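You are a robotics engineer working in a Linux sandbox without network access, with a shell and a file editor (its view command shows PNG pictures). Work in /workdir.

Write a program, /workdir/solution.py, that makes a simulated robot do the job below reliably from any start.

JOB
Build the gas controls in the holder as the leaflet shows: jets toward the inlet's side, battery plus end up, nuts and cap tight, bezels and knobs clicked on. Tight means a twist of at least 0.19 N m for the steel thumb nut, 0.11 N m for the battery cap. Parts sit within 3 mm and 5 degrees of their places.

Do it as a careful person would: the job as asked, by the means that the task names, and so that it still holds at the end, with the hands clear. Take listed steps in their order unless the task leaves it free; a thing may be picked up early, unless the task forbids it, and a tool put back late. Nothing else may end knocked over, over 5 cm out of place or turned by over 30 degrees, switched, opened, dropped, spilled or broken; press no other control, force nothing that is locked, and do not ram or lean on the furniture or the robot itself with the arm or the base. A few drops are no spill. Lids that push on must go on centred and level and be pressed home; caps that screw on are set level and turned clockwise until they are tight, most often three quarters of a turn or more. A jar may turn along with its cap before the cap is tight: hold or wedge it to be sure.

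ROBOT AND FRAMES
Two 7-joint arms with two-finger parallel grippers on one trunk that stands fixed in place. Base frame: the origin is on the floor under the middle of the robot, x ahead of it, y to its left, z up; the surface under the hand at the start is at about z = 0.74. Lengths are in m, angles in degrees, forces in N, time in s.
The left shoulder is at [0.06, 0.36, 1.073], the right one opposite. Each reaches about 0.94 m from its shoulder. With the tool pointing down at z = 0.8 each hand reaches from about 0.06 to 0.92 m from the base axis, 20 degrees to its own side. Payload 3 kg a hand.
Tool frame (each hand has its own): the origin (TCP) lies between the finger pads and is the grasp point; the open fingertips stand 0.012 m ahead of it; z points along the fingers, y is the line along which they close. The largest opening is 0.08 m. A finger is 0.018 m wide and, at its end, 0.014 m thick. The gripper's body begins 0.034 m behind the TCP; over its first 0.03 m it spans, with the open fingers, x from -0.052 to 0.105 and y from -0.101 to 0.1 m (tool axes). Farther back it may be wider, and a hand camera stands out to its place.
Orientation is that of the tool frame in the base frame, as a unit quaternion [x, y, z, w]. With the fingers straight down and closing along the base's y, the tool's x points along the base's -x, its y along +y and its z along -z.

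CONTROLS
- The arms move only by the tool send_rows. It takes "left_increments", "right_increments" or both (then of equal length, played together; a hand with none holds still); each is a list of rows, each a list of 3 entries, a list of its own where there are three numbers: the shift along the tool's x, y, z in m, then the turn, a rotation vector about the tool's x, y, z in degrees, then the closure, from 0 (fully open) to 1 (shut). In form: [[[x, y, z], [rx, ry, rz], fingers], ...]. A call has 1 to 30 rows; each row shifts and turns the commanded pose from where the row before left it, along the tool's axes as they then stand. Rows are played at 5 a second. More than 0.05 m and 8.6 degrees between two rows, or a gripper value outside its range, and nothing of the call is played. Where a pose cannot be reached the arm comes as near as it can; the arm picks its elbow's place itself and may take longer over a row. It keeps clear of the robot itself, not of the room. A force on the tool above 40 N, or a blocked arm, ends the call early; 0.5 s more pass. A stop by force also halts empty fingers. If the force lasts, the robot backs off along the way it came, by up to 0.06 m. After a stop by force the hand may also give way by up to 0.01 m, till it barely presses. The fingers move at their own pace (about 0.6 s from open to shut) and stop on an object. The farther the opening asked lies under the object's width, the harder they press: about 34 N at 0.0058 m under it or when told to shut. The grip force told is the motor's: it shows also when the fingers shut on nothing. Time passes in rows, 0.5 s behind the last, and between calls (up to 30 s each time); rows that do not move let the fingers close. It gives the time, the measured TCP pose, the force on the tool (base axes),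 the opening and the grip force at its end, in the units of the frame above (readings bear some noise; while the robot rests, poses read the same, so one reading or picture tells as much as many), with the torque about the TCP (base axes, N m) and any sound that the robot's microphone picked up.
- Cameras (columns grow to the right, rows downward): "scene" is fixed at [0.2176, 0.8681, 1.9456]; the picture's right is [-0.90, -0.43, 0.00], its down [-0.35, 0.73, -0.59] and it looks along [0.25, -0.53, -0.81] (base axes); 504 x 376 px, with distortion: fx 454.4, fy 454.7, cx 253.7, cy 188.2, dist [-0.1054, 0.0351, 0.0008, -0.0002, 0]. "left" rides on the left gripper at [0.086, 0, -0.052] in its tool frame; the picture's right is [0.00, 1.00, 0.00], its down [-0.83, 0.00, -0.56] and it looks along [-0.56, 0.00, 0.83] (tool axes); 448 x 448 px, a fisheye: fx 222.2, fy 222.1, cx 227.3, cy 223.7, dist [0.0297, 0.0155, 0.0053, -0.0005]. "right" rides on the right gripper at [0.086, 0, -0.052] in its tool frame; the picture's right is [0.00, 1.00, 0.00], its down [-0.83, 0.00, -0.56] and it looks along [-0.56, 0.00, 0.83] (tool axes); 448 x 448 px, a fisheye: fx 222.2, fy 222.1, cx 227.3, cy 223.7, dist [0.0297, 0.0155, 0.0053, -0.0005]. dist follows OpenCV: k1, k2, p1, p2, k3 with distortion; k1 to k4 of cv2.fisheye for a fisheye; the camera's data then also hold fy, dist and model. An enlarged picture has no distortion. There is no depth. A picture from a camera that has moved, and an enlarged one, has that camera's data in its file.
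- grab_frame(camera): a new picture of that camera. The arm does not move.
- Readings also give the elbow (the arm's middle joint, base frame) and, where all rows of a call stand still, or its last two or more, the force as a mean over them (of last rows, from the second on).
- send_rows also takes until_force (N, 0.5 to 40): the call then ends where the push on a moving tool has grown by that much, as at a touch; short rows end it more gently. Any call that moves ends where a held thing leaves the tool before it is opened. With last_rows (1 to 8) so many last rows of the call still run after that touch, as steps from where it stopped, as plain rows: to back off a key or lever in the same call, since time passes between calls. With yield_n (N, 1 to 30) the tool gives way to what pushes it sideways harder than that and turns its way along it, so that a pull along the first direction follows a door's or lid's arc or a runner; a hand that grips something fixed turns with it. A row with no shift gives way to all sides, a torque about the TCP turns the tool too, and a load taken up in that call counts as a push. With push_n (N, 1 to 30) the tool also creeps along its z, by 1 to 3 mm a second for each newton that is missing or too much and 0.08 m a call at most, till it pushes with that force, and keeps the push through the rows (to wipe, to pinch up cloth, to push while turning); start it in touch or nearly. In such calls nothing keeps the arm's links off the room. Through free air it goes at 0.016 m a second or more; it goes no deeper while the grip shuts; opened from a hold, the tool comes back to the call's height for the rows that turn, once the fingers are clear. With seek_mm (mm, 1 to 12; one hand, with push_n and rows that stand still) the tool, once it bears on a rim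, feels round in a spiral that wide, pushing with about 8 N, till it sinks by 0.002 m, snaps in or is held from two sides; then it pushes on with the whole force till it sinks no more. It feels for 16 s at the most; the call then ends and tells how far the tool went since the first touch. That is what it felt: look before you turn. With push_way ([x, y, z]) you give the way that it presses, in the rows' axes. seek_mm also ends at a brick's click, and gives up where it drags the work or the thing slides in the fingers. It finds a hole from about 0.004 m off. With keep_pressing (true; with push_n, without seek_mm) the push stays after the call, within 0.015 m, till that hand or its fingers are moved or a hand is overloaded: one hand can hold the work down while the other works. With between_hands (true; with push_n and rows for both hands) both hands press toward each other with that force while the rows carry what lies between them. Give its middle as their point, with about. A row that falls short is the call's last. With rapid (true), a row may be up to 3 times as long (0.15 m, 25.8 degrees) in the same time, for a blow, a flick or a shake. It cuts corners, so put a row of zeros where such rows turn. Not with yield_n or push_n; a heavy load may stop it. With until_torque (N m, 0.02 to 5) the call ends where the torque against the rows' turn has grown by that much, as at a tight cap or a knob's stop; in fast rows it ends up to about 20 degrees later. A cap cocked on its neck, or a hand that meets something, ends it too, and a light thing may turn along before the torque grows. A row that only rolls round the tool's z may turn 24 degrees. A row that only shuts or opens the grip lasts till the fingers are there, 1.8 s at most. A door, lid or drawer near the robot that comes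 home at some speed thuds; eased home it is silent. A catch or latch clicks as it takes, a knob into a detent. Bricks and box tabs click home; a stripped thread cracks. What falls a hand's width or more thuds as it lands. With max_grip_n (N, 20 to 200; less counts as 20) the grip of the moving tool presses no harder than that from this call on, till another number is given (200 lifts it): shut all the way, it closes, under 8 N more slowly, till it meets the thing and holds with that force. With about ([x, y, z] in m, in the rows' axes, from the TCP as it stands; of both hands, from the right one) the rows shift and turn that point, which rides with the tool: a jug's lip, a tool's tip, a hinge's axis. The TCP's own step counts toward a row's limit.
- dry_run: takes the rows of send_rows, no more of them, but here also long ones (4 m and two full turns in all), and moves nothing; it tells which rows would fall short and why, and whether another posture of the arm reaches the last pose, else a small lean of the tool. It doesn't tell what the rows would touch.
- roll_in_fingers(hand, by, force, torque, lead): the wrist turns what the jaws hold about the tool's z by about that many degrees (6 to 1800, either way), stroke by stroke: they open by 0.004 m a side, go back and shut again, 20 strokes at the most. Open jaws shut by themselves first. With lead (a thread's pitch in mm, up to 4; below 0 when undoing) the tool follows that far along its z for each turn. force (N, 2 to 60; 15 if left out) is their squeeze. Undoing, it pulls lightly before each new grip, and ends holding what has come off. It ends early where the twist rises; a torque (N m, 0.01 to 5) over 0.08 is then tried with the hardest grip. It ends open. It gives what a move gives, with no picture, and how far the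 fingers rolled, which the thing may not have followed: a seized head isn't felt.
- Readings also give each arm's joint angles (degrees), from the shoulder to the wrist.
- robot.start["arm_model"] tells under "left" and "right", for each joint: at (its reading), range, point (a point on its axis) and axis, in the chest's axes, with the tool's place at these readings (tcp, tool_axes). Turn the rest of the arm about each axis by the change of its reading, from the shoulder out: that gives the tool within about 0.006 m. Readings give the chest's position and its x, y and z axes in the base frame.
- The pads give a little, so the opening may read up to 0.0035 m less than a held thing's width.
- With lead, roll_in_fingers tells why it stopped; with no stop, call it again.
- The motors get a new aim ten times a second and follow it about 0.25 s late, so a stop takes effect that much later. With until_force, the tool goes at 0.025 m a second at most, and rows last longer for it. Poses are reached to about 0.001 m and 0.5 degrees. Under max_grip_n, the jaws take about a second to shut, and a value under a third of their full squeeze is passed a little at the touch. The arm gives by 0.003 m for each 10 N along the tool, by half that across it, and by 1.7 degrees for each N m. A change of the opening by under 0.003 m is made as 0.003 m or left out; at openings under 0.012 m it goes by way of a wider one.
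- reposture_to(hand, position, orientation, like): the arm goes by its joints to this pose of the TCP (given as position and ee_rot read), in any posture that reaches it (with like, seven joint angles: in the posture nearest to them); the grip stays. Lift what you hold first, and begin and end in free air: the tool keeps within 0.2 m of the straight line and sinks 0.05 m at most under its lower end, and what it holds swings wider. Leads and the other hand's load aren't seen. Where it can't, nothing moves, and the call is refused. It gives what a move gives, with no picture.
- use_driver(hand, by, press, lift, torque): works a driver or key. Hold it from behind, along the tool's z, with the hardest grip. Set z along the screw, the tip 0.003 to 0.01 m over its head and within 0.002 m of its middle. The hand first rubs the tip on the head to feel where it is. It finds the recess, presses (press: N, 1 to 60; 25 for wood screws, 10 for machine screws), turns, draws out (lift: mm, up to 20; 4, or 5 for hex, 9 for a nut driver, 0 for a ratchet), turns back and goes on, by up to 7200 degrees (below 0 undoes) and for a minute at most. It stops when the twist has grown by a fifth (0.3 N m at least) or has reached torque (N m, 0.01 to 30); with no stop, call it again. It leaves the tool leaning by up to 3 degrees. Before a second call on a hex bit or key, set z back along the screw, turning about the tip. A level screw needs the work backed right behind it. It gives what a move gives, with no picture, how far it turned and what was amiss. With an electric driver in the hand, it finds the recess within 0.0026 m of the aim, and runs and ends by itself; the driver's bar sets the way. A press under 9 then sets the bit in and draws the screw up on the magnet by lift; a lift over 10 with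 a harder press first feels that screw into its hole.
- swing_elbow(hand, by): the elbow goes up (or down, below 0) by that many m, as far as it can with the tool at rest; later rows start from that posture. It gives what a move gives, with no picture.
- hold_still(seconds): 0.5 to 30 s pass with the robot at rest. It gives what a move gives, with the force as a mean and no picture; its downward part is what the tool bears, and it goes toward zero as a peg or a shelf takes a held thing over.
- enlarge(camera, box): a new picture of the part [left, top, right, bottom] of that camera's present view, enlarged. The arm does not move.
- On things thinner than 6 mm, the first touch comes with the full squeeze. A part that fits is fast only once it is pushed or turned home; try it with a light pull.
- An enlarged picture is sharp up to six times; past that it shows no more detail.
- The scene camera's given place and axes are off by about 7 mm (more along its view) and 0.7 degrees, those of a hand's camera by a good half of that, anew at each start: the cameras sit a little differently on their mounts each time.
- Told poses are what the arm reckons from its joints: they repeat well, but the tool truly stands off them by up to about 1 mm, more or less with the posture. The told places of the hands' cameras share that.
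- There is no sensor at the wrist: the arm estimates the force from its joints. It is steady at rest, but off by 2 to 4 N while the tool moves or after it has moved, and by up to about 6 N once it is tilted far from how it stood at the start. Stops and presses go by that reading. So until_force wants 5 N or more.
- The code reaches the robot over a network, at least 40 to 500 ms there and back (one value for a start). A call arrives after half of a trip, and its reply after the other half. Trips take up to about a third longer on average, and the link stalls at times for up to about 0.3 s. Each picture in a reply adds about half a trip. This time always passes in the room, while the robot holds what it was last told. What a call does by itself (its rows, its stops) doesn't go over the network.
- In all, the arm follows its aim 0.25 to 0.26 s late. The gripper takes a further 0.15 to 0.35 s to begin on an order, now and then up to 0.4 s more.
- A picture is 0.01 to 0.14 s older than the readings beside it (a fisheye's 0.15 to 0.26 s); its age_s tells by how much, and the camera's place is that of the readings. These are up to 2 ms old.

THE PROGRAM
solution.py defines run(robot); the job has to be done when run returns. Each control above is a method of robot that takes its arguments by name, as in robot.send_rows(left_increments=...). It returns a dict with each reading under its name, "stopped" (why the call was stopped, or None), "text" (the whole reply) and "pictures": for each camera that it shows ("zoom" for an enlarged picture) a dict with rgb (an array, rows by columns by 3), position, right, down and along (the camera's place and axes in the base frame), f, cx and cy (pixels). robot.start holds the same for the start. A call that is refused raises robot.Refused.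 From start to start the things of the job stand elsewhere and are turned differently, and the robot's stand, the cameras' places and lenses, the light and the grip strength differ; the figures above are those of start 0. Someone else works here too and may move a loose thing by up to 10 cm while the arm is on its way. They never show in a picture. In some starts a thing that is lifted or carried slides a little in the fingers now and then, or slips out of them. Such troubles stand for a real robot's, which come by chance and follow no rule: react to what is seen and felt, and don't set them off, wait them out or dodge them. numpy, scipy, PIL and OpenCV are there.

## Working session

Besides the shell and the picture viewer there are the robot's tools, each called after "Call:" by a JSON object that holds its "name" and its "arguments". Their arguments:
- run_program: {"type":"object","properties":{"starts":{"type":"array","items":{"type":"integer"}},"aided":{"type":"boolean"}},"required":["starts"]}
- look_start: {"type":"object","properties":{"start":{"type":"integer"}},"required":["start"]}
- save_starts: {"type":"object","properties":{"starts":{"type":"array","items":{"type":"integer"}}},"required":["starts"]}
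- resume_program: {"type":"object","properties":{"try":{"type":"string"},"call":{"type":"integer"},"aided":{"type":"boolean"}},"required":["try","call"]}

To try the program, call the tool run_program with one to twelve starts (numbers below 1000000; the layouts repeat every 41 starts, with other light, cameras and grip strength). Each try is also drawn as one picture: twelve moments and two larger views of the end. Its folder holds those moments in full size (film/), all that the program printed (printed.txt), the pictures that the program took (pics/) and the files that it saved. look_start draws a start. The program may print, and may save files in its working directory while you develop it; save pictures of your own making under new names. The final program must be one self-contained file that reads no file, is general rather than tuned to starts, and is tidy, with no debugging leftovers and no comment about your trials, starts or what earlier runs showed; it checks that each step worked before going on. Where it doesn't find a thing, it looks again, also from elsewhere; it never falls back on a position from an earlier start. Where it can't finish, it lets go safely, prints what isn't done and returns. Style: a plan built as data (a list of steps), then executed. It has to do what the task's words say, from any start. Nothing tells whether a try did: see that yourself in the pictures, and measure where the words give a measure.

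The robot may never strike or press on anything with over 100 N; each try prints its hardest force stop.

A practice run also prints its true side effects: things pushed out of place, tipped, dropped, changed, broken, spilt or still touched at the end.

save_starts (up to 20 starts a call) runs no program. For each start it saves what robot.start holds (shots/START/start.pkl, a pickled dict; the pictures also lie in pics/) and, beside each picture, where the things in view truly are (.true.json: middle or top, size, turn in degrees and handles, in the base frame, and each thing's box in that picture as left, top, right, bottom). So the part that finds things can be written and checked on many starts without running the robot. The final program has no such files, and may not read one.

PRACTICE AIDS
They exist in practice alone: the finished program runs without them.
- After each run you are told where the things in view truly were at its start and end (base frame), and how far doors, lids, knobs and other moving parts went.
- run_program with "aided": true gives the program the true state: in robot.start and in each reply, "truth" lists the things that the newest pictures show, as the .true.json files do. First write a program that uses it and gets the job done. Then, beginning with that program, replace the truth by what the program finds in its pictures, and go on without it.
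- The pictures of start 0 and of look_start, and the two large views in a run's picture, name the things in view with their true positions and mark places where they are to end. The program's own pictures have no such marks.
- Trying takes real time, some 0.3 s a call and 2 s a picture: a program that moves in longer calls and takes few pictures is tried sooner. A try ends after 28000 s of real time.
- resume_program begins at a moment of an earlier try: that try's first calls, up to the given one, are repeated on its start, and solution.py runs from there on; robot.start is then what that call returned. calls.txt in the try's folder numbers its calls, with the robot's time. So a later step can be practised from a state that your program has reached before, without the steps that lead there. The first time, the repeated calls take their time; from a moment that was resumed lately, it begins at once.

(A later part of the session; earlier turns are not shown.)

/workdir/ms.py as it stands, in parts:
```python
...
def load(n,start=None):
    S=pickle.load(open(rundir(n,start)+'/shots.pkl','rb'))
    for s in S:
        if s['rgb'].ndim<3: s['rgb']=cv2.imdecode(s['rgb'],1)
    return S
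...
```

```bash
cd /workdir; cat src/30_vision.py src/35_search.py
```

```text
# ---------------------------------------------------------------- pictures, and shapes fitted to their edges

# Ranges of brightness and of warmth, both against the table's grey.
PAINTS = {"black": ((0, 0.68), (-0.2, 0.3)), "dark": ((0, 0.95), (-0.2, 0.2)), "steel": ((0.45, 9), (-0.2, 0.42)),
          "white": ((0.6, 9), (-0.15, 0.25)), "wood": ((0.5, 9), (0.11, 0.45)), "brass": ((0, 9), (0.27, 1)),
          "copper": ((0, 9), (0.12, 1)), "red": ((0, 9), (0.35, 1)), "teal": ((0, 9), (-1, -0.06)),
          "blue": ((0.15, 9), (-1, -0.25))}
WIDTHS = (8, 5, 3, 2, 1.2, 0.7, 0.4, 0.25)


def sample(image, uv):
    """The image at the pixels uv (..., 2)."""
    flat = np.asarray(uv, np.float32).reshape(-1, 2)
    count = len(flat)
    grid = np.resize(flat, (count // 1024 + 1, 1024, 2)) if count else np.zeros((1, 1, 2), np.float32)
    out = cv2.remap(image, grid, None, cv2.INTER_LINEAR, borderMode=cv2.BORDER_REPLICATE)
    return out.reshape(-1, *image.shape[2:])[:count].reshape(*np.shape(uv)[:-1], *image.shape[2:])


class View:
    """An enlarged picture with its camera's pose, the table's colour in it, and the (shape, pose) pairs that block it."""

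    def __init__(self, picture, mount=np.eye(4), grey=(110, 110, 110), blockers=()):
        self.rgb = picture["rgb"]
        axes = Rotation.from_matrix(np.array([picture[k] for k in ("right", "down", "along")]).T).as_matrix()
        self.told = pose(picture["position"], axes)
        self.camera = self.told @ mount
        self.f, self.centre = picture["f"], np.array([picture["cx"], picture["cy"]])
        self.grey, self.blockers = np.array(grey), list(blockers)
        self.smooth = cv2.GaussianBlur(self.rgb.astype(np.float32), (0, 0), 1.0)
        self.dx = cv2.Scharr(self.smooth, -1, 1, 0, scale=1 / 32)
        self.dy = cv2.Scharr(self.smooth, -1, 0, 1, scale=1 / 32)
        self.noise = float(np.median(np.linalg.norm(self.dx[::3, ::3], axis=2)))

    @property
    def eye(self):
        return self.camera[:3, 3]

    @property
    def tool(self):
        return self.told @ inverse(CAMERA)

    @property
    def scale(self):
        """About how many pixels a metre on the table takes."""
        return self.f / (self.eye[2] - TABLE)

    def project(self, points):
        local = (np.asarray(points) - self.eye) @ self.camera[:3, :3]
        return local[..., :2] / np.maximum(local[..., 2:], 1e-3) * self.f + self.centre

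    def rays(self, uv):
        flat = (np.asarray(uv, float) - self.centre) / self.f
        return unit(np.concatenate([flat, np.ones_like(flat[..., :1])], -1) @ self.camera[:3, :3].T)

    def on_level(self, uv, z):
        rays = self.rays(uv)
        return self.eye + rays * (z - self.eye[2]) / rays[..., 2:]

    def shows(self, points, blockers=()):
        """Which points lie in the picture, and behind none of its own blockers and none of the things given."""
        uv = self.project(points)
        seen = ((uv > 3) & (uv < np.array(self.rgb.shape[1::-1]) - 4)).all(-1)
        for shape, at, margin in [(*b, 0.7 * MM) for b in self.blockers] + [(t.shape, t.at, -0.5 * MM) for t in blockers]:
            if seen.any():
                back = inverse(at)
                seen[seen] = ~shape.hides(apply(back, points[seen]), apply(back, self.eye), margin)
        return seen

    def has_paint(self, uv, paint):
        colour = sample(self.smooth, uv) / self.grey
        warmth = (colour[..., 0] - colour[..., 2]) / (colour[..., 0] + colour[..., 2] + 0.05)
        (dim, bright), (cold, warm) = PAINTS[paint]
        return (colour.mean(-1) > dim) & (colour.mean(-1) < bright) & (warmth > cold) & (warmth < warm)

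    @cached_property
    def edges(self):
        """The picture's edge pixels, their tangents, and their steepness."""
        xx, xy, yy = (self.dx ** 2).sum(2), (self.dx * self.dy).sum(2), (self.dy ** 2).sum(2)
        steepness = np.sqrt((xx + yy) / 2 + np.hypot((xx - yy) / 2, xy))
        v, u = np.nonzero(steepness > 1.5 * self.noise + 0.7)
        angle = np.arctan2(2 * xy[v, u], xx[v, u] - yy[v, u]) / 2
        uv, normal, here = np.c_[u, v], np.c_[np.cos(angle), np.sin(angle)], steepness[v, u]
        peak = (here > sample(steepness, uv + normal)) & (here >= sample(steepness, uv - normal))
        return uv[peak], normal[peak] @ [[0, 1], [-1, 0]], here[peak] - 1.5 * self.noise

    def outline(self, shape, at, every=1, blockers=()):
        """The shape's visible edge points and their tangents, in the base frame."""
        points, tangents = shape.edges_from(apply(inverse(at), self.eye), every)
        points, tangents = apply(at, points), tangents @ at[:3, :3].T
        seen = self.shows(points, blockers)
        return points[seen], tangents[seen]

    def normals(self, points, tangents):
        """Pixels, edge normals in the picture, and the pixels along them that a shift of one metre gives."""
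        local = (points - self.eye) @ self.camera[:3, :3]
        uv = local[:, :2] / local[:, 2:] * self.f + self.centre
        along = unit(self.project(points + 1e-4 * tangents) - uv)
        normal = np.c_[-along[:, 1], along[:, 0]]
        slope = np.c_[normal, -(normal * local[:, :2]).sum(1) / local[:, 2]] * self.f / local[:, 2:]
        return uv, normal, slope @ self.camera[:3, :3].T

    def nearest_edges(self, uv, normal, sigma):
        """How far along its normal each point is from an edge of the picture, and the trust in that."""
        steps = np.arange(-np.ceil(2.5 * sigma) - 1, np.ceil(2.5 * sigma) + 2)
        line = uv[:, None] + steps[:, None] * normal[:, None]
        dx, dy = sample(self.dx, line), sample(self.dy, line)
        nx, ny = normal[:, :1, None].astype(np.float32), normal[:, 1:, None].astype(np.float32)
        across = np.sqrt(((dx * nx + dy * ny) ** 2).sum(2))
        aslant = ((dy * nx - dx * ny) ** 2).sum(2)[:, 1:-1]
        before, here, after = across[:, :-2], across[:, 1:-1], across[:, 2:]
        peak = (here > before) & (here >= after)
        where = steps[1:-1] + np.where(peak, (after - before) / (2 * (2 * here - before - after) + 1e-6), 0)
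        clear = np.maximum(here - 1.5 * self.noise, 0)
        weight = peak * clear / (clear + 2.0) * (here ** 2 / (here ** 2 + aslant + 1e-6)) ** 4
        weight = weight * np.exp(-0.5 * (where / sigma) ** 2)
        total = weight.sum(1)
        return (weight * where).sum(1) / (total + 1e-9), np.minimum(total, weight.max(1) * 1.5)

    def misfit(self, points, tangents, width):
        """For edge points: the way in which the picture can move each, how far it would (m), and the trust in that."""
        uv, normal, slope = self.normals(points, tangents)
        scale = np.median(np.linalg.norm(slope, axis=1))
        offset, weight = self.nearest_edges(uv, normal, max(width * MM * scale, 1.0))
        return slope / scale, offset / scale, weight


def nudge(step):
    """A small shift and turn, given as six numbers."""
    return pose(step[:3], cv2.Rodrigues(np.array(step[3:], float))[0])


def fit(shape, at, views, widths, free=EVERY_WAY, blockers=(), axes=np.eye(3), every=1):
    """Move a shape till its edges lie on those of the pictures; widths tells how far to look (mm), stage by stage.

    free lists the shifts (0 to 2) and turns (3 to 5) that may change, along the given axes.
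    Gives the pose, and the share of the edges that were found.
    """
    free, support = list(free), 0.0
    damping = np.array([1.0] * 3 + [min(shape.radius, 0.015) ** 2] * 3)[free] * 0.002
    for width in widths:
        back = inverse(at)
        outlines = [(view, *view.outline(shape, at, every * (1 + (width > 1)), blockers)) for view in views]
        outlines = [(view, apply(back, p), t @ back[:3, :3].T) for view, p, t in outlines if len(p)]
        if not outlines:
            return at, 0.0
        for _ in range(3):
            centre = apply(at, shape.middle)
            points = [apply(at, p) for _, p, _ in outlines]
            misfits = [view.misfit(p, t @ at[:3, :3].T, width) for p, (view, _, t) in zip(points, outlines)]
            ways, offsets, weights = map(np.concatenate, zip(*misfits))
            rows = np.c_[ways @ axes, np.cross(np.vstack(points) - centre, ways) @ axes][:, free]
            step = np.zeros(6)
            step[free] = np.linalg.solve(rows.T * weights @ rows + np.diag(damping * (weights.sum() + 1)),
                                         rows.T * weights @ offsets)
            at = about(centre, nudge([*axes @ step[:3], *axes @ step[3:]])) @ at
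            support = float(weights.mean())
    return at, support


def refit(shape, at, views, free=EVERY_WAY, blockers=(), axes=np.eye(3), widest=3):
    """Fit a shape that is about in place to close pictures: the best of fits that look ever farther for its edges."""
    fits = []
    for widths in (WIDTHS[first:] for first, width in enumerate(WIDTHS[:-1]) if width <= widest):
        shifted, _ = fit(shape, at, views, widths[:2], [way for way in free if way in SHIFTS], blockers, axes)
        fits.append(fit(shape, shifted, views, widths[len(widths) > 3:], free, blockers, axes))
    return max(fits, key=lambda found: found[1])


def fit_mount(shape, at, views):
    """How a camera sits on its mount, from pictures of a level, fixed shape. Gives that, the pose and the support."""
    mount, support = np.eye(4), 0.0
    for width in np.repeat((4, 3, 2, 1.5, 1, 0.7, 0.5, 0.35, 0.25), 3):
        rows, offsets, weights = [], [], []
        for view in views:
            view.camera = view.told @ mount
            points, tangents = view.outline(shape, at)
            if len(points):
                ways, offset, weight = view.misfit(points, tangents, width)
                axes = view.camera[:3, :3]
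                rows.append(np.c_[ways, np.cross(points - at[:3, 3], ways)[:, 2],
                                  -ways @ axes, -np.cross(points - view.eye, ways) @ axes])
                offsets.append(offset)
                weights.append(weight)
        if not rows:
            break
        rows, offsets, weights = np.vstack(rows), np.concatenate(offsets), np.concatenate(weights)
        damping = np.diag([1, 1, 1, 0.01, 1, 1, 1, 0.04, 0.04, 0.04])
        step = np.linalg.solve(rows.T * weights @ rows + damping, rows.T * weights @ offsets)
        at = about(at[:3, 3], nudge([*step[:3], 0, 0, step[3]])) @ at
        mount, support = mount @ nudge(step[4:]), float(weights.mean())
    return mount, at, support


def likeness(shape, at, views, blockers=()):
    """How well the pictures' colours agree with the shape's paints, from 0 to 1."""
    agree = {}
    for view in views:
        eye = apply(inverse(at), view.eye)
        seen = ((unit(eye - shape.dabs) * shape.facing).sum(1) > 0.3) & ~shape.hides(shape.dabs, eye)
        seen[seen] = view.shows(apply(at, shape.dabs[seen]), blockers)
        for paint in np.unique(shape.paints[seen]):
            uv = view.project(apply(at, shape.dabs[seen & (shape.paints == paint)]))
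            agree.setdefault(paint, []).extend(view.has_paint(uv, paint))
    weights = [min(len(dabs), 25) for dabs in agree.values()]
    return float(np.average([np.mean(dabs) for dabs in agree.values()], weights=weights)) if agree else 0.0


# ---------------------------------------------------------------- finding things whose pose isn't known

DIRECTIONS = 8


def edge_cells(points, tangents, centre, cell):
    """The direction, row and column of level edges in a grid whose cell (0, 0) lies at centre."""
    direction = np.round(np.arctan2(tangents[:, 1], tangents[:, 0]) / np.pi * DIRECTIONS).astype(int) % DIRECTIONS
    return direction, *np.round((points[:, :2] - centre[:2]) / cell).astype(int).T


def fresh_edges(view, things):
    """The view's edges that belong to none of the things."""
    known = np.zeros(view.rgb.shape[:2], np.uint8)
    for shape, at in [(thing.shape, thing.at) for thing in things] + view.blockers:
        for corners, _ in shape.solids:
            if (apply(inverse(view.camera) @ at, corners)[:, 2] > 0.005).all():
                hull = cv2.convexHull(np.clip(view.project(apply(at, corners)), -9999, 9999).astype(np.int32))
                is_board = shape.paints[0] == "wood" and np.ptp(corners[:, 0]) > 0.15
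                cv2.drawContours(known, [hull], 0, 1, 1 if is_board else -1)
        u, v = view.project(view.outline(shape, at)[0]).astype(int).T
        known[v, u] = 1
    uv, tangents, steepness = view.edges
    away = cv2.distanceTransform(1 - known, cv2.DIST_L2, 3)[uv[:, 1], uv[:, 0]] > 2 + 1.5 * MM * view.scale
    return uv[away], tangents[away], steepness[away]


def edge_grid(views, things, centre, cell, half):
    """For each direction, how near the cells of a level grid round centre are to such a fresh edge."""
    grid = np.zeros((DIRECTIONS, 2 * half + 1, 2 * half + 1), np.float32)
    for view in views:
        uv, tangents, steepness = fresh_edges(view, things)
        points = view.on_level(uv, centre[2])
        direction, i, j = edge_cells(points, view.on_level(uv + tangents, centre[2]) - points, centre, cell)
        inside = (np.abs(i) <= half) & (np.abs(j) <= half)
        np.maximum.at(grid, (direction[inside], i[inside] + half, j[inside] + half), (steepness / (steepness + 3))[inside])
    grid = np.maximum(grid, 0.7 * np.maximum(np.roll(grid, 1, 0), np.roll(grid, -1, 0)))
    grid = np.maximum(grid, 0.8 * ndimage.maximum_filter(grid, (1, 3, 3)))
    return grid - ndimage.gaussian_filter(grid.mean(0), 2)


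def correlate(grid, cells, reach):
    """How well edge cells lie on the grid's edges, summed, for each shift by up to reach cells."""
    direction, i, j = cells
    windows = sliding_window_view(grid, (2 * reach + 1, 2 * reach + 1), axis=(1, 2))
    half = windows.shape[1] // 2
    inside = (np.abs(i) <= half) & (np.abs(j) <= half)
    return windows[direction[inside], i[inside] + half, j[inside] + half].sum(0)


@dataclass
class Match:
    thing: Thing
    support: float = 0.0
    likeness: float = 0.0
    length: float = 0.0

    @property
    def good(self):
        return self.support > 0.36 and self.likeness > 0.55

    @property
    def score(self):
        return (self.support - 0.2) * self.likeness * self.length ** 0.25


def judge(kind, at, views, blockers, widths, free=EVERY_WAY):
    """Fit a kind from a guess, and tell how well it explains the pictures."""
    at, support = fit(kind.shape, at, views, widths, free, blockers, every=2)
    if kind is KNOB:
        spins = [at @ turn("z", spin) for spin in range(0, 360, 8)]
        at = max(spins, key=lambda spun: found_length(POINTER, spun, views, 0.6, [Thing(kind, spun), *blockers]))
        at, support = fit(kind.shape, at, views, (0.8, widths[-1]), free, blockers, every=2)
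    length = kind.shape.spacing * sum(len(view.outline(kind.shape, at, 1, blockers)[0]) for view in views)
    return Match(Thing(kind, at), support, likeness(kind.shape, at, views, blockers), length)


def levelled(thing, views, blockers):
    """A thing that seems all but level, fitted as level if the pictures bear that out, and not sunk into its support."""
    axis, up = thing.at[:3, 2], UP * np.sign(thing.at[2, 2])
    if angle_between(axis, up) > 8:
        return thing
    (at, support), (_, askew) = (fit(thing.shape, at, views, WIDTHS[-3:], (0, 1, 2, 5), blockers)
                                 for at in (about(thing.middle, swing(axis, up)) @ thing.at, thing.at))
    if support < 0.88 * askew and angle_between(axis, up) > 1.5:
        return thing
    raised = [Thing(thing.kind, shift(0, 0, by * MM) @ at) for by in np.arange(0, 4, 0.5)]
    return next((t for t in raised if clearance(t.corners, blockers) > -0.8 * MM), raised[0])


def plausible(thing, views, things):
    """Whether a thing has room to be where it seems, and has its edges found in every direction, not along one line."""
    inner = apply(thing.at, 0.7 * thing.shape.skin + 0.3 * thing.shape.middle)
    buried = [inner[:, 2] < TABLE - MM] + [other.shape.depth(apply(inverse(other.at), inner)) < 0 for other in things]
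    twice = any(other.kind is thing.kind and np.linalg.norm(other.middle - thing.middle) < 0.02 for other in things)
    weakest = 0.0
    for view in views:
        points, tangents = view.outline(thing.shape, thing.at, 1, things)
        if len(points) > 10:
            normals, trust = view.normals(points, tangents)[1], view.misfit(points, tangents, 0.5)[2]
            shares = np.linalg.solve(normals.T @ normals + 0.01 * np.eye(2), normals.T * trust @ normals)
            weakest += np.linalg.eigvals(shares).real.min() / len(views)
    return np.any(buried, axis=0).mean() < 0.15 and not twice and weakest > 0.25


def found_length(shape, at, views, width, blockers):
    outlines = [(view, *view.outline(shape, at, 1, blockers)) for view in views]
    return sum((view.misfit(p, t, width)[2] - 0.2).sum() for view, p, t in outlines if len(p))


def find_flat(kind, level, guess, reach, turns, views, blockers):
    """Look for a large thing on the table by the edges of its face at level, near a guess and turned from it."""
    shape, cell = kind.shape, 3 * MM
    face = np.flatnonzero(np.abs(shape.points[:, 2] - level) < 2 * MM)
    face = face[::max(1, len(face) // 120)]
    centre, reach = guess[:3, 3] + level * UP, int(reach / cell)
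    grid = edge_grid(views, blockers, centre, cell, reach + int(np.linalg.norm(shape.points[face], axis=1).max() / cell) + 2)
    guesses = []
    for at in [guess @ turn("z", by) for by in turns]:
        scores = correlate(grid, edge_cells(apply(at, shape.points[face]), shape.tangents[face] @ at[:3, :3].T, centre, cell), reach)
        for i, j in peaks(scores, 3, 4):
            guesses.append((scores[i, j], shift((i - reach) * cell, (j - reach) * cell) @ at))
    guesses = [at for _, at in sorted(guesses, key=lambda g: -g[0])[:40]]
    guesses = sorted(guesses, key=lambda at: -likeness(shape, at, views))[:3] + guesses[:3]
    return max((judge(kind, at, views, blockers, (4, 2, 1), ON_LEVEL) for at in guesses), key=lambda match: match.score)


def peaks(scores, count, apart):
    """The places of the highest scores that lie apart."""
    scores, places = scores.copy(), []
    for _ in range(count):
        i, j = np.unravel_index(scores.argmax(), scores.shape)
        places.append((i, j))
        scores[max(i - apart, 0):i + apart + 1, max(j - apart, 0):j + apart + 1] = -np.inf
    return places


def attitudes(kind):
    """The ways in which a small part may be lying."""
    if kind is VALVE:
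        rests = [np.eye(4), turn("y", 90), turn("y", -90), turn("x", 90), turn("x", -41)]
        return [turn("z", spin) @ rest for rest in rests for spin in range(0, 360, 15)]
    tilts = np.arange(0, 91 if kind is SPACER else 181, 22.5)
    return [turn("z", spin) @ turn("y", tilt) for tilt in tilts
            for spin in np.linspace(0, 360, max(1, round(16 * np.sin(np.radians(tilt)))), endpoint=False)]


def identify(spot, views, things):
    """The part that lies near a spot which the first view shows, or None."""
    cell, reach = 1.3 * MM, 24
    things = [t for t in things if t.shape.depth(apply(inverse(t.at), spot[None]))[0] < 0.09]
    grids = [edge_grid([view], things, spot, cell, reach + 60) for view in views]
    column = spot + np.outer(np.arange(0, 0.12, 3 * MM), UP)
    top = max([np.flatnonzero(t.shape.depth(apply(inverse(t.at), column)) < 0.02).max(initial=0) for t in things], default=0)
    rises = np.arange(0, max(top, 1) * 3 * MM + MM, 3 * MM)
    slants = [(view.eye - spot)[:2] / (view.eye - spot)[2] for view in views]
    matches = []
    for kind in SMALL_PARTS:
        guesses = []
        for attitude in attitudes(kind):
            at = pose(spot - apply(attitude, kind.shape.middle)) @ attitude
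            at[2, 3] += TABLE - apply(at, kind.shape.corners)[:, 2].min()
            scores, count = 0.0, 1
            for view, grid, slant in zip(views, grids, slants):
                points, tangents = kind.shape.edges_from(apply(inverse(at), view.eye), 3)
                level = view.on_level(view.project(apply(at, points)), spot[2])
                onward = view.on_level(view.project(apply(at, points + 0.1 * MM * tangents)), spot[2])
                seen = correlate(grid, edge_cells(level, onward - level, spot, cell), reach)
                scores = scores + np.array([np.roll(seen, np.round(rise * (slant - slants[0]) / cell).astype(int), (0, 1))
                                            for rise in rises])
                count += len(points)
            k, i, j = np.unravel_index(scores.argmax(), scores.shape)
            by = (np.array([i, j]) - reach) * cell + rises[k] * slants[0]
            guesses.append((scores.max() / count, shift(*by, rises[k]) @ at))
        guesses = [at for _, at in sorted(guesses, key=lambda g: -g[0])[:12]]
        rough = [at for at in guesses if likeness(kind.shape, at, views, things) > 0.45][:5]
        rough = sorted((fit(kind.shape, at, views, (2, 1.2, 0.6), blockers=things, every=2) for at in rough), key=lambda f: -f[1])
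        matches += [judge(kind, at, views, things, (0.6, 0.35)) for at, _ in rough[:2]]
    matches = [match for match in matches if match.good and plausible(match.thing, views, things)]
    return levelled(max(matches, key=lambda match: match.score).thing, views, things) if matches else None


def unexplained(view, things, holder, least):
    """The spots on the holder's table where the view has fresh edges that run in all directions."""
    uv, tangents, steepness = fresh_edges(view, things)
    contrast = (steepness / (sample(view.smooth, uv).mean(1) + 30)) ** 2
    x, y, _ = apply(inverse(holder), view.on_level(uv, TABLE + 0.012)).T
    weights = contrast / (contrast + 0.04 ** 2) * ((np.abs(x) < 0.585) & (y > -0.32) & (y < 0.42)) * view.scale * MM
    spread = np.zeros(view.rgb.shape, np.float32)
    spread[uv[:, 1], uv[:, 0]] = weights[:, None] * tangents[:, (0, 0, 1)] * tangents[:, (0, 1, 1)]
    xx, xy, yy = cv2.split(cv2.GaussianBlur(spread, (0, 0), 0.015 * view.scale, borderType=cv2.BORDER_CONSTANT))
    density = (xx + yy) / 2 - np.hypot((xx - yy) / 2, xy)
    density[density < ndimage.maximum_filter(density, 5)] = 0
    places = [(u, v) for v, u in peaks(density, 12, int(0.02 * view.scale)) if density[v, u] > least]
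    return [view.on_level(place, TABLE + 0.012) for place in places]
```

```bash
cd /workdir; cat mkgo dev/go.py dev/trace.py dev/rec.py dev/lg.py dev/x1.py; ls dev; cat runs/023_start20/full.txt | tail -80
```

```text
#!/bin/bash
# mkgo [RESUME tuple] [UPTO] [MORE]
cd /workdir; echo -e "\nRESUME = ${1:-None}; UPTO = ${2:-99}; MORE = ${3:-0}" > dev/_cfg.py; ./build dev/rec.py dev/trace.py dev/_cfg.py dev/go.py


def run(robot):
    if RESUME: robot, b = restore(robot, *RESUME, Builder)
    else: robot = Rec(robot); b = Builder(robot)
    DEV['rec'] = robot; DEV['more'] = MORE; DEV['troubles'] = []
    if RESUME and os.path.exists('/workdir/dev/fix.py'): exec(open('/workdir/dev/fix.py').read(), globals(), locals())
    out = sys.stdout; sys.stdout = open('full.txt', 'w', buffering=1)
    def guarded(f):
        def g(*a):
            try: return f(*a)
            except Trouble as t:
                DEV['troubles'].append(f'{robot.n} {a[0].name if a else ""}: {str(t)[:90]}'); print(robot.n, 'TROUBLE', [f.name for f in traceback.extract_tb(t.__traceback__)][1:])
                if len(DEV['troubles']) - DEV['base'] >= 4: raise SystemError('too many troubles')
                raise
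        return g
    b.advance = guarded(b.advance); b.empty_hands = guarded(b.empty_hands); DEV['base'] = 0
    try:
        if not RESUME:
            assert b.survey(); print('missing', [k.name for k in b.missing(list(LARGE_THINGS) + list(SMALL_PARTS))])
            for t in b.things: print(t.kind.name, t.middle.round(4), 'tilt %.0f yaw %.0f' % (t.tilt, heading(t.at[:3, 0])))
        trace('mark', b)
        for step in PLAN[:UPTO]:
            if step.name not in b.built:
                DEV['base'] = len(DEV['troubles'])
                if not b.carry_out(step): print('FAILED', step.name, file=out); break
                trace('mark', b)
        b.withdraw()
    except Exception: traceback.print_exc(file=sys.stdout); traceback.print_exc(limit=-1, file=out)
    sys.stdout = out
    print('built', len(b.built), 'real %.0f' % (time.time() - robot.t0), '; '.join(DEV['troubles'])); robot.save()


def dpose(a, b):
    d = inverse(a) @ b
    return '%s mm %s deg' % ((d[:3, 3] * 1000).round(2), np.degrees(rotation_vector(d)).round(2))
def overlay(view, items, scale=1):
    im = cv2.resize(view.rgb[:, :, ::-1].copy(), None, fx=scale, fy=scale, interpolation=cv2.INTER_CUBIC)
    for k, (shape, at, *bl) in enumerate(items):
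        p, t = view.outline(shape, at, 1, *bl)
        for u in ((view.project(p) + 0.5) * scale - 0.5 if len(p) else []):
            cv2.circle(im, (int(round(u[0] * 16)), int(round(u[1] * 16))), 14, [(0, 255, 0), (255, 0, 255), (255, 255, 0), (0, 0, 255)][k % 4], -1, cv2.LINE_AA, 4)
    return im
DEV = {}
def keep(tag, views, items):
    if DEV['rec']._r is not None:
        for i, v in enumerate(views): cv2.imwrite('o_%04d_%s%d.jpg' % (DEV['rec'].n, tag, i), overlay(v, items))
def trace(tag, *a):
    n = DEV['rec'].n
    if tag == 'measure':
        thing, match, views = a
        print(n, 'measure', thing.kind.name, match.thing.middle, 'tilt %.1f sup %.2f like %.2f' % (match.thing.tilt, match.support, match.likeness), dpose(thing.at, match.thing.at))
        keep('m', views, [(thing.shape, match.thing.at)])
    elif tag == 'grasp':
        print(n, tag, a[0].hand, 'err', dpose(a[1], a[0].measured))
    elif tag == 'load':
        arm, views, at, support = a; view = views[0]
        c = arm.held.thing.shape.middle
        pr = view.tool @ inverse(arm.held.tool)
        print(n, 'load gap %.1f sup %.2f' % (arm.gap * 1000, support), 'd', ((apply(at, c) - apply(pr, c)) @ view.tool[:3, :3] * 1000).round(2), np.degrees(rotation_vector(at @ inverse(pr)) @ view.tool[:3, :3]).round(2))
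        keep('l', views, [(arm.held.thing.shape, at)])
    elif tag == 'gripped':
        arm = a[1]; th = arm.held.thing
        if DEV.get('more'): arm.look(th.middle if th.kind in SMALL_PARTS else apply(arm.measured, (0.03, 0, 0)), min(th.shape.radius + 0.008, 0.07))
    elif tag == 'say':
        say(*a)
    elif tag == 'mark':
        if not any(x.held for x in a[0].arms): DEV['rec'].mark(a[0]); print('MARK', n, 't %.0f' % (time.time() - DEV['rec'].t0))
    elif tag in ('fit', 'relocate'):
        t = a[-1]; g = t.hold.thing.at @ t.hold.tool
        print(f'== {n} {tag} {a[0].name if tag == "fit" else t.hold.thing.kind.name} {t.arm.hand} cost {t.cost:.1f} from {t.hold.thing.middle.round(3)} tilt {t.hold.thing.tilt:.0f} hold {(t.hold.tool[:3,3]*1000).round(1)} slant {t.hold.slant} yaw {twist_and_swing(g)[0]:.0f} lean {angle_between(g[:3,2],-UP):.0f} -> {t.tool[:3,3].round(3)} yaw {twist_and_swing(t.tool)[0]:.0f} lean {angle_between(t.tool[:3,2],-UP):.0f}')
    elif tag == 'aim':
        step, base, at, support, views, b = a
        print(n, 'aim', dpose(base.at, at), 'sup %.2f' % support); keep('a', views, [(base.shape, at, b.others(base))])
    elif tag == 'placed':
        print(n, 'placed', a[0].name, dpose(a[1], a[2].at))
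    else:
        print(n, tag, *a)
def say(arm, tag, ref=None, w=24):
    r = arm.reply
    print(DEV['rec'].n, tag, 'at', ((arm.measured[:3, 3] - ref[:3, 3]) * 1000).round(2) if ref is not None else '', 'F', arm.read('wrist_force'), 'T', arm.read('ft_torque'), 'gap', arm.gap,
          [l.replace('the force on the tool changed by as much as was asked; the commanded pose now lies on the row','force').replace('stopped in row','stop')[:w] for l in r['text'].split('\n') if not l.startswith(('left_', 'right_', 't:', 'chest', 'left joints', 'right joints'))])


import pickle, os, glob, time, traceback, sys
np.set_printoptions(suppress=True, linewidth=200, precision=4)
class Rec:
    """dev: records all replies; can first replay the replies of an earlier try"""
    def __init__(s, robot, replay=None, upto=0):
        s._r = robot; s.log = []; s.Refused = robot.Refused if robot else RuntimeError; s.old = []; s.upto = 0; s.t0 = time.time()
        s.start = robot.start if robot else None; s.states = {}
        if replay:
            s.old = pickle.load(open(replay, 'rb')); s.upto = upto or len(s.old) - 1; s.start = s.unpack(s.old[0][2])
        s.log.append(('start', {}, s.pack(s.start)))
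    @staticmethod
    def pack(r):
        r = dict(r); r['pictures'] = {k: {**p, 'rgb': cv2.imencode('.png', p['rgb'])[1]} for k, p in r.get('pictures', {}).items()}; return r
    @staticmethod
    def unpack(r):
        r = dict(r); r['pictures'] = {k: {**p, 'rgb': cv2.imdecode(p['rgb'], 1)} for k, p in r.get('pictures', {}).items()}; return r
    @property
    def n(s): return len(s.log) - 1
    def __getattr__(s, name):
        def call(**k):
            i = len(s.log)
            if i <= s.upto:
                assert s.old[i][0] == name, f'replay differs at {i}: {s.old[i][0]} vs {name}'
                s.log.append(s.old[i]); return s.unpack(s.old[i][2])
            if s._r is None: raise SystemExit('end of replay')
            r = getattr(s._r, name)(**k); s.log.append((name, k, s.pack(r)))
            return r
        return call
    def mark(s, bench):
        s.states[s.n] = dict(things=[(t.kind.name, t.at.copy(), t.loose) for t in bench.things],
            built={k: bench.things.index(t) for k, t in getattr(bench, 'built', {}).items() if t in bench.things},
            arms=[dict(mount=a.mount, grey=a.grey, aim=a.aim, opening=a.opening, bias=a.bias.copy(), reply={k: v for k, v in a.reply.items() if k != 'pictures'}) for a in bench.arms])
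    def save(s, **more):
        if s._r is not None:
            pickle.dump(s.log, open('log.pkl', 'wb')); pickle.dump(s.states, open('states.pkl', 'wb'))
            for k, v in more.items(): pickle.dump(v, open(k + '.pkl', 'wb'))
KINDS = {k.name: k for k in (HOLDER, PEG_BOARD, PLAIN_BOARD, LEAFLET, MANIFOLD, STRIP, *SMALL_PARTS)}
def restore(robot, run, n, cls=None, offline=False):
    """dev: a bench as it was after call n of a run"""
    d = f'/workdir/runs/{run}/'
    rec = Rec(robot, d + 'log.pkl', n); rec.log = rec.old[:n + 1]
    if offline: rec.upto = len(rec.old) - 1
    states = pickle.load(open(d + 'states.pkl', 'rb')); st = states[n]; rec.states = {k: v for k, v in states.items() if k <= n}
    bench = (cls or Bench)(rec)
    bench.things = [Thing(KINDS[k], at, loose) for k, at, loose in st['things']]; bench.holder = bench.things[0]
    bench.built = {k: bench.things[i] for k, i in st['built'].items()}
    for a, v in zip(bench.arms, st['arms']): a.__dict__.update(v)
    return rec, bench
import pickle,sys,numpy as np
np.set_printoptions(suppress=True,linewidth=200,precision=4)
log=pickle.load(open(f'/workdir/runs/{sys.argv[1]}/log.pkl','rb')); a,b=int(sys.argv[2]),int(sys.argv[3])
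for i,(n,k,r) in enumerate(log):
    if a<=i<=b and n not in('enlarge','start'):
        h=k.get('hand') or ('left' if 'left_increments' in k else 'right')
        o={x:v for x,v in k.items() if 'increments' not in x and x!='hand'}
        print(i,'%.1f'%r['t'],n,h[0],len(k.get(h+'_increments',[])),o,np.array(r[h+'_position']),'F',np.array(r[h+'_wrist_force']).round(1),'g',r[h+'_finger_gap'],*([np.array(r[h+'_joint angles']).round().astype(int)] if 'q' in sys.argv[4:] else []),r['stopped'] or '', r['text'] if 't' in sys.argv[4:] else '')


def run(robot):
    robot = Rec(robot); b = Builder(robot); DEV['rec'] = robot
    s = min((26, 27), key=lambda s: np.abs(np.array(pickle.load(open(f'/workdir/shots/{s}/start.pkl', 'rb'))['right_position']) - robot.start['right_position']).sum())
    b.things = [Thing(KINDS[k], at, l) for k, at, l in pickle.load(open(f'/workdir/dev/lay{s}.pkl', 'rb'))[0]]; b.holder = b.things[0]
    st = pickle.load(open(f'/workdir/runs/019_start{s}/states.pkl', 'rb')); st = st[min(st)]
    for a, v in zip(b.arms, st['arms']): a.mount, a.grey = v['mount'], v['grey']
    strip = b.spares(STRIP)[0]; arm = b.arms[1]
    try:
        if s == 27:
            p = apply(strip.at, (0.168, -0.012, 0.0206))
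            for force in (8, 15):
                p = apply(strip.at, (0.160, -0.012, 0.0206))
                tools = [pose(p + 0.018 * UP) @ turn('z', yaw) @ turn('y', -lean) @ DOWN @ shift(0, 0, -0.002) for lean in (15, 20, 25, 30) for yaw in (15, 0, 30)]
                tool = min(tools, key=lambda t: hand_cost(arm, t, 0, b.things)); print(hand_cost(arm, tool, 0, b.things), angle_between(tool[:3, 2], -UP), tool[:3, 3])
                b.measure(arm, strip, tool); arm.opening = 0; arm.move(tool)
                arm.press(0.015, 6); say(arm, 'touch', tool)
                arm.follow([shift(-0.002 * k) @ arm.aim for k in range(0, 8)], push_n=force, push_way=(-UP @ arm.aim[:3, :3]).tolist()); say(arm, 'drag', tool)
                arm.move(shift(0, 0, 0.03) @ arm.aim); arm.opening = OPEN
                b.measure(arm, strip, tool, True)
        else:
            for off in (25, 50):
                hold = Hold(strip, shift(TUBE * MM, 0, 0.034) @ turn('z', 90 + off) @ DOWN, 0.022, opening=0.036)
                print('off', off, pick_cost(arm, hold, b.others(strip)))
                b.take(arm, hold); say(arm, 'held'); robot.hold_still(seconds=8); b.look_at_load(arm); b.put_down(arm, strip.at, strip.at)
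    except Exception: traceback.print_exc(limit=-2)
    robot.save()
_cfg.py
c1.py
c2.py
c3.py
c4.py
c5.py
cad.py
cal0.py
collect.py
e1.py
e2.py
e3.py
e4.py
e5.py
fake.py
far.py
g1.py
g2.py
g3.py
g4.py
g5.py
go.py
ide.py
idt.py
lay1.pkl
lay10.pkl
lay16.pkl
lay18.pkl
lay24.pkl
lay26.pkl
lay27.pkl
lay28.pkl
lay5.pkl
lay6.pkl
lg.py
lib0.py
m1.py
mk.py
mount0_left.npy
mounts0.pkl
par.py
rec.py
refine.py
s1.py
sets.py
sim.py
sv.py
t1.py
t2.py
t3.py
t4.py
t5.py
t6.py
top.py
trace.py
x1.py
x2.py
x3.py
xlib.py
344 press at [ 0.24 -0.5   0.13] F [-0.1  1.5  1. ] T [-0.08  0.05  0.06] gap 0.0142 ['stop 6 (left hand): forc']
350 measure spacer [0.6388 0.2465 0.8045] tilt 0.1 sup 0.91 like 0.98 [0.3  0.36 0.15] mm [-0.11  0.04  0.03] deg
MARK 350 t 558
350 placed spacer 1 [0.32 0.4  0.14] mm [-0.    0.    0.03] deg
MARK 350 t 558
== 350 fit spacer 2 left cost 0.9 from [0.583 0.431 0.758] tilt 0 hold [ 0.  0. 25.] slant 0.0 yaw 15 lean 0 -> [ 0.638 -0.073  0.811] yaw -90 lean 0
354 aim [-0.13  0.15  0.01] mm [0. 0. 0.] deg sup 0.74
359 measure spacer [0.5831 0.4312 0.7571] tilt 0.2 sup 0.87 like 0.84 [ 0.19 -0.19 -1.11] mm [-0.07  0.14 -0.19] deg
363 grasp left err [ 0.19 -0.43  0.05] mm [-0.21 -0.14  0.2 ] deg
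368 load gap 13.9 sup 0.62 d [-0.3  -0.08 -0.17] [-0.13  1.49 -2.46]
372 entry at [-0.22 -0.66 48.95] F [-0.9  1.7 -0.1] T [-0.16 -0.04  0.08] gap 0.0139 []
374 press at [-0.12 -0.66  0.05] F [0.5 1.8 1. ] T [-0.11  0.06  0.08] gap 0.0139 ['stop 6 (left hand): forc']
380 measure spacer [ 0.6388 -0.0734  0.8043] tilt 0.3 sup 0.79 like 0.98 [ 0.17  0.28 -0.02] mm [-0.3   0.16 -0.48] deg
MARK 380 t 605
380 placed spacer 2 [ 0.32  0.31 -0.02] mm [ -0.     0.   -15.49] deg
MARK 380 t 605
== 380 fit strip right cost 4.4 from [0.836 0.088 0.762] tilt 0 hold [114.   0.  37.] slant -20 yaw 3 lean 20 -> [ 0.639 -0.027  0.841] yaw -0 lean 20
398 aim [0.76 1.21 0.92] mm [ 0.  0. -0.] deg sup 0.57
404 measure strip [0.8369 0.0885 0.7619] tilt 0.3 sup 0.69 like 0.97 [-0.6   0.94  0.37] mm [ 0.33 -0.03 -0.18] deg
408 grasp right err [ 0.45 -0.45 -0.01] mm [-0.07 -0.05 -0.4 ] deg
413 load gap 22.3 sup 0.74 d [-0.17  0.19 -0.18] [ 0.23 -0.02  0.29]
419 load gap 22.3 sup 0.71 d [-0.06  0.06  0.37] [ 0.12 -0.04  0.04]
423 entry at [ 0.07 -0.31 14.87] F [ 0.2  0.  -1.6] T [-0.17  0.11 -0.03] gap 0.0223 []
424 press at [ 0.47 -0.01  0.07] F [ 0.   1.8 -0.7] T [-0.45  0.21 -0.08] gap 0.0223 ['stop 13 (right hand): fo']
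434 measure strip [0.6402 0.0866 0.8268] tilt 0.4 sup 0.74 like 0.98 [-0.38  0.56 -0.61] mm [ 0.35 -0.14 -0.15] deg
MARK 434 t 669
434 placed strip [-0.4   0.37 -0.43] mm [-0.    0.   -0.09] deg
MARK 434 t 669
== 434 fit nut 1 left cost 2.4 from [0.845 0.335 0.748] tilt 0 hold [ 0.  0. 15.] slant 0.0 yaw -6 lean 0 -> [0.64  0.246 0.841] yaw -90 lean 0
442 aim [-0.88 -1.27 -0.72] mm [0. 0. 0.] deg sup 0.64
446 measure nut [0.8452 0.3343 0.747 ] tilt 0.3 sup 0.78 like 0.93 [-0.23 -0.52 -0.82] mm [-0.27  0.13  0.25] deg
450 grasp left err [ 0.32 -0.21  0.06] mm [-0.11  0.01  0.02] deg
454 load gap 23.8 sup 0.80 d [ 1.12  0.03 -0.62] [-0.    0.41  0.59]
458 entry at [-0.1  -0.44 11.28] F [-0.2  0.4  1.6] T [-0.08 -0.13  0.19] gap 0.0238 []
459 press at [-0.1  -0.34  6.28] F [-0.5  0.9  0.1] T [-0.09 -0.23  0.17] gap 0.0238 ['stop 8 (left hand): forc']
460 roll at  F [-1.2  1.3 -0.4] T [-0.19 -0.1   0.1 ] gap 0.038 ['fingers rolled: 1050.0', 'strokes: 7']
461 roll at  F [-1.5  1.  -0.1] T [-0.11 -0.08  0.04] gap 0.0377 ['fingers rolled: 900.0', 'strokes: 6']
462 roll at  F [0.1 0.9 0.2] T [-0.06  0.09  0.03] gap 0.0374 ['fingers rolled: 900.0', 'strokes: 7']
463 roll at  F [-0.4  0.1 -1.3] T [0.01 0.02 0.14] gap 0.0383 ['fingers rolled: 900.0', 'strokes: 6']
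464 roll at  F [-0.1  0.4 -0.2] T [0.04 0.02 0.05] gap 0.0383 ['fingers rolled: 900.0', 'strokes: 6']
465 undo at  F [ 0.7  1.5 -1.2] T [-0.12  0.18 -0.02] gap 0.0377 ['fingers rolled: -851.0', 'strokes: 6']
466 undo at  F [ 0.1  0.6 -0.1] T [ 0.01 -0.07 -0.06] gap 0.0377 ['fingers rolled: -950.0', 'strokes: 6']
467 undo at  F [ 0.3  0.9 -2.2] T [-0.11 -0.07  0.06] gap 0.0235 ['fingers rolled: -540.0', 'strokes: 4', 'stopped: it has come off its thread and is still held']
467 TROUBLE ['advance', 'fit_in', 'screw']
nut 1: it does not screw on
468 TROUBLE ['empty_hands', 'put_down', 'travel', 'plan_route']
nut 1: no clear way for the left hand
469 TROUBLE ['empty_hands', 'put_down', 'travel', 'plan_route']
nut 1: no clear way for the left hand
470 TROUBLE ['empty_hands', 'put_down', 'travel', 'plan_route']
Traceback (most recent call last):
  File "solution.py", line 2146, in g
    try: return f(*a)
                ~^^^^
  File "solution.py", line 1745, in empty_hands
    self.put_down(arm, hold.thing.at, hold.thing.at)
    ~~~~~~~~~~~~~^^^^^^^^^^^^^^^^^^^^^^^^^^^^^^^^^^^
  File "solution.py", line 1681, in put_down
    self.travel(arm, shift(0, 0, 0.03) @ at @ hold.as_taken)
    ~~~~~~~~~~~^^^^^^^^^^^^^^^^^^^^^^^^^^^^^^^^^^^^^^^^^^^^^
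  File "solution.py", line 1453, in travel
    arm.move(*plan_route(arm, goal, self.others(arm.held and arm.held.thing)))
              ~~~~~~~~~~^^^^^^^^^^^^^^^^^^^^^^^^^^^^^^^^^^^^^^^^^^^^^^^^^^^^^
  File "solution.py", line 1383, in plan_route
    raise Trouble(f"no clear way for the {arm.hand} hand")
<run_path>.Trouble: no clear way for the left hand

During handling of the above exception, another exception occurred:

Traceback (most recent call last):
  File "solution.py", line 2161, in run
    if not b.carry_out(step): print('FAILED', step.name, file=out); break
           ~~~~~~~~~~~^^^^^^
  File "solution.py", line 1817, in carry_out
    self.empty_hands()
    ~~~~~~~~~~~~~~~~^^
  File "solution.py", line 2149, in g
    if len(DEV['troubles']) - DEV['base'] >= 4: raise SystemError('too many troubles')
                                                ^^^^^^^^^^^^^^^^^^^^^^^^^^^^^^^^^^^^^^
SystemError: too many troubles
```

```bash
cd /workdir; cat > dev/rolls.py <<'E'
import pickle,sys,glob,numpy as np
np.set_printoptions(suppress=True,linewidth=200,precision=4)
for d in sys.argv[1:]:
  for f in sorted(glob.glob(f'/workdir/runs/{d}*/log.pkl')):
    log=pickle.load(open(f,'rb')); print(f)
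    for i,(n,k,r) in enumerate(log):
        if n=='roll_in_fingers':
            h=k['hand']; p=log[i-1][2] if 't' in log[i-1][2] else None
            print(i,h[0],k.get('by'),k.get('force'),k.get('torque'),'dt %.0f'%(r['t']-p['t']),'z %.4f'%r[h+'_position'][2],'rolled',r.get('fingers rolled'),'str',r.get('strokes'),'q7 %.0f->%.0f'%(p[h+'_joint angles'][6],r[h+'_joint angles'][6]),'q3 %.0f'%r[h+'_joint angles'][2],'gap',r[h+'_finger_gap'],r[h+'_grasp_force'],(r['stopped'] or '')[:70], r.get('heard') or '')
E
./py dev/rolls.py 017 018 020 021 022 023; ./py dev/lg.py 023_start20 462 462 t
```

```text
/workdir/runs/017_start26/log.pkl
461 r 720 20 0.26 dt 42 z 0.8473 rolled 720.0 str 5 q7 -76->90 q3 -8 gap 0.0379 0.1  
462 1105.7 roll_in_fingers l 0 {'by': 1440, 'force': 20, 'torque': 0.26, 'lead': 1.25} [0.6377 0.2475 0.8415] F [0.1 0.9 0.2] g 0.0374  t: 1105.7
left_position: [0.6377, 0.2475, 0.8415]
left_ee_rot: [0.863, -0.505, 0.006, 0.0]
left_wrist_force: [0.1, 0.9, 0.2]
left_mean force: [0.57, 1.07, 0.22]
left_ft_torque: [-0.06, 0.09, 0.03]
left_finger_gap: 0.0374
left_grasp_force: 0.1
left_joint angles: [-33.8, 37.3, 45.5, 117.1, -40.2, 41.5, -203.5]
left_elbow: [0.2901, 0.4429, 1.289]
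right_position: [0.3589, -0.5196, 1.0995]
right_ee_rot: [0.003, 1.0, 0.003, -0.003]
right_wrist_force: [0.3, 0.8, 2.9]
right_mean force: [0.33, 0.84, 2.86]
right_ft_torque: [-0.03, 0.11, 0.03]
right_finger_gap: 0.0322
right_grasp_force: 0.1
right_joint angles: [-159.9, 51.8, 140.6, 148.6, -30.4, 78.2, 0.6]
right_elbow: [-0.118, -0.4809, 1.3179]
chest position: [0.0001, -0.0001, 1.073]
chest axes: [[1.0, 0.0, 0.0], [0.0, 1.0, 0.0], [0.0, 0.0, 1.0]]
fingers rolled: 900.0
strokes: 7Traceback (most recent call last):
  File "/workdir/dev/rolls.py", line 9, in <module>
    print(i,h[0],k.get('by'),k.get('force'),k.get('torque'),'dt %.0f'%(r['t']-p['t']),'z %.4f'%r[h+'_position'][2],'rolled',r.get('fingers rolled'),'str',r.get('strokes'),'q7 %.0f->%.0f'%(p[h+'_joint angles'][6],r[h+'_joint angles'][6]),'q3 %.0f'%r[h+'_joint angles'][2],'gap',r[h+'_finger_gap'],r[h+'_grasp_force'],(r['stopped'] or '')[:70], r.get('heard') or '')
                                                                              ~^^^^^
TypeError: 'NoneType' object is not subscriptable
```

```bash
cd /workdir; sed -i "s/p=log\[i-1\]\[2\] if 't' in log\[i-1\]\[2\] else None/p=next(l[2] for l in log[i-1::-1] if h+'_joint angles' in l[2])/" dev/rolls.py; ./py dev/rolls.py 017 018 020 021 022 023
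```

```text
/workdir/runs/017_start26/log.pkl
461 r 720 20 0.26 dt 42 z 0.8473 rolled 720.0 str 5 q7 -76->90 q3 -8 gap 0.0379 0.1  
463 r 720 20 0.26 dt 51 z 0.8447 rolled 720.0 str 5 q7 90->92 q3 -6 gap 0.0379 0.0  
465 r 720 20 0.26 dt 51 z 0.8420 rolled 720.0 str 5 q7 92->92 q3 -6 gap 0.038 0.1  
467 r 720 20 0.26 dt 67 z 0.8419 rolled 651.0 str 6 q7 92->33 q3 6 gap 0.0378 0.1 the twist at the wrist rose to the torque asked for 
498 l 720 20 0.26 dt 50 z 0.8471 rolled 720.0 str 6 q7 -43->-40 q3 12 gap 0.0378 0.0  
500 l 720 20 0.26 dt 51 z 0.8452 rolled 720.0 str 6 q7 -40->-39 q3 14 gap 0.0378 0.0  
502 l 720 20 0.26 dt 51 z 0.8429 rolled 720.0 str 6 q7 -39->-39 q3 14 gap 0.0378 0.1  
504 l 720 20 0.26 dt 13 z 0.8426 rolled 11.0 str 2 q7 -39->-62 q3 19 gap 0.0379 0.1 the twist at the wrist rose to the torque asked for 
633 r 720 20 0.16 dt 51 z 0.8591 rolled 677.0 str 6 q7 -59->46 q3 -10 gap 0.0454 0.0 the twist at the wrist rose to the torque asked for 
/workdir/runs/018_start26/log.pkl
/workdir/runs/020_start1/log.pkl
/workdir/runs/020_start10/log.pkl
464 l 1440 20 0.26 dt 64 z 0.8442 rolled 1050.0 str 7 q7 -72->-200 q3 44 gap 0.0378 0.1  
465 l 1440 20 0.26 dt 62 z 0.8435 rolled 900.0 str 6 q7 -200->-198 q3 47 gap 0.0378 0.1  
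466 l 1440 20 0.26 dt 38 z 0.8436 rolled 264.0 str 4 q7 -198->-114 q3 31 gap 0.0375 0.1 the twist at the wrist rose to the torque asked for 
490 l 1440 20 0.26 dt 64 z 0.8443 rolled 1070.0 str 7 q7 -36->-197 q3 44 gap 0.0383 0.0  
491 l 1440 20 0.26 dt 62 z 0.8427 rolled 900.0 str 6 q7 -197->-197 q3 43 gap 0.0383 0.1  
492 l 1440 20 0.26 dt 84 z 0.8476 rolled 347.0 str 8 q7 -197->-187 q3 42 gap 0.0583 0.0 the twist at the wrist rose to the torque asked for 
/workdir/runs/021_start26/log.pkl
/workdir/runs/021_start27/log.pkl
/workdir/runs/022_start1/log.pkl
477 l 1440 20 0.26 dt 65 z 0.8458 rolled 1040.0 str 7 q7 -75->-198 q3 40 gap 0.0384 0.0  
478 l 1440 20 0.26 dt 64 z 0.8448 rolled 900.0 str 6 q7 -198->-198 q3 42 gap 0.0388 0.0  
479 l 1440 20 0.26 dt 59 z 0.8448 rolled 440.0 str 6 q7 -198->-55 q3 14 gap 0.0376 0.1 the twist at the wrist rose to the torque asked for 
503 l 1440 20 0.26 dt 65 z 0.8441 rolled 1050.0 str 7 q7 -47->-190 q3 36 gap 0.038 0.0  
504 l 1440 20 0.26 dt 64 z 0.8429 rolled 900.0 str 6 q7 -190->-192 q3 36 gap 0.0376 0.1  
505 l 1440 20 0.26 dt 82 z 0.8429 rolled 834.0 str 8 q7 -192->-73 q3 19 gap 0.0376 0.1  
506 l 1440 20 0.26 dt 54 z 0.8430 rolled 384.0 str 7 q7 -73->67 q3 -6 gap 0.0376 0.0 the twist at the wrist rose to the torque asked for 
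560 l 1440 20 0.16 dt 62 z 0.8603 rolled 684.0 str 7 q7 -63->-44 q3 7 gap 0.0464 0.0 the twist at the wrist rose to the torque asked for 
/workdir/runs/022_start10/log.pkl
490 l 1440 20 0.26 dt 63 z 0.8452 rolled 1050.0 str 7 q7 -69->-199 q3 44 gap 0.0378 0.1  
491 l 1440 20 0.26 dt 62 z 0.8449 rolled 900.0 str 6 q7 -199->-198 q3 46 gap 0.0378 0.1  
492 l 1440 20 0.26 dt 71 z 0.8469 rolled 620.0 str 7 q7 -198->-54 q3 19 gap 0.0375 0.1 the twist at the wrist rose to the torque asked for 
517 l 1440 20 0.26 dt 65 z 0.8485 rolled 1070.0 str 7 q7 -36->-197 q3 44 gap 0.0378 0.0  
518 l 1440 20 0.26 dt 62 z 0.8474 rolled 890.0 str 6 q7 -197->-187 q3 42 gap 0.0375 0.2  
519 l 1440 20 0.26 dt 45 z 0.8469 rolled 260.0 str 5 q7 -187->-43 q3 17 gap 0.0367 0.0 the twist at the wrist rose to the torque asked for 
572 r 1440 20 0.16 dt 53 z 0.8572 rolled 692.0 str 6 q7 -52->55 q3 -16 gap 0.0462 0.2 the twist at the wrist rose to the torque asked for 
/workdir/runs/023_start20/log.pkl
460 l 1440 20 0.26 dt 64 z 0.8432 rolled 1050.0 str 7 q7 -73->-204 q3 44 gap 0.038 0.0  
461 l 1440 20 0.26 dt 63 z 0.8420 rolled 900.0 str 6 q7 -204->-203 q3 44 gap 0.0377 0.1  
462 l 1440 20 0.26 dt 71 z 0.8415 rolled 900.0 str 7 q7 -203->-204 q3 46 gap 0.0374 0.1  
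463 l 1440 20 0.26 dt 70 z 0.8420 rolled 900.0 str 6 q7 -204->-203 q3 46 gap 0.0383 0.0  
464 l 1440 20 0.26 dt 68 z 0.8421 rolled 900.0 str 6 q7 -203->-203 q3 47 gap 0.0383 0.0  
465 l -1440 30 None dt 63 z 0.8451 rolled -851.0 str 6 q7 -203->75 q3 -10 gap 0.0377 0.1  
466 l -1440 30 None dt 75 z 0.8492 rolled -950.0 str 6 q7 75->119 q3 -24 gap 0.0377 0.1  
467 l -1440 30 None dt 45 z 0.8557 rolled -540.0 str 4 q7 119->116 q3 -32 gap 0.0235 28.5 it has come off its thread and is still held 
/workdir/runs/023_start5/log.pkl
462 l 1440 20 0.26 dt 64 z 0.8422 rolled 1050.0 str 7 q7 -67->-196 q3 43 gap 0.038 0.1  
463 l 1440 20 0.26 dt 62 z 0.8394 rolled 900.0 str 6 q7 -196->-194 q3 45 gap 0.038 0.0  
464 l 1440 20 0.26 dt 47 z 0.8392 rolled 364.0 str 5 q7 -194->-38 q3 14 gap 0.0377 0.1 the twist at the wrist rose to the torque asked for 
514 l 1440 20 0.26 dt 64 z 0.8459 rolled 1050.0 str 7 q7 -39->-186 q3 32 gap 0.0378 0.0  
515 l 1440 20 0.26 dt 62 z 0.8430 rolled 900.0 str 6 q7 -186->-187 q3 32 gap 0.0378 0.1  
516 l 1440 20 0.26 dt 62 z 0.8443 rolled 651.0 str 6 q7 -187->-63 q3 14 gap 0.0378 0.1  
517 l 1440 20 0.26 dt 56 z 0.8437 rolled 479.0 str 7 q7 -63->-8 q3 7 gap 0.0376 0.0 the twist at the wrist rose to the torque asked for 
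663 l 1440 20 0.16 dt 60 z 0.8573 rolled 704.0 str 7 q7 -43->-47 q3 14 gap 0.0463 0.0 the twist at the wrist rose to the torque asked for 
```

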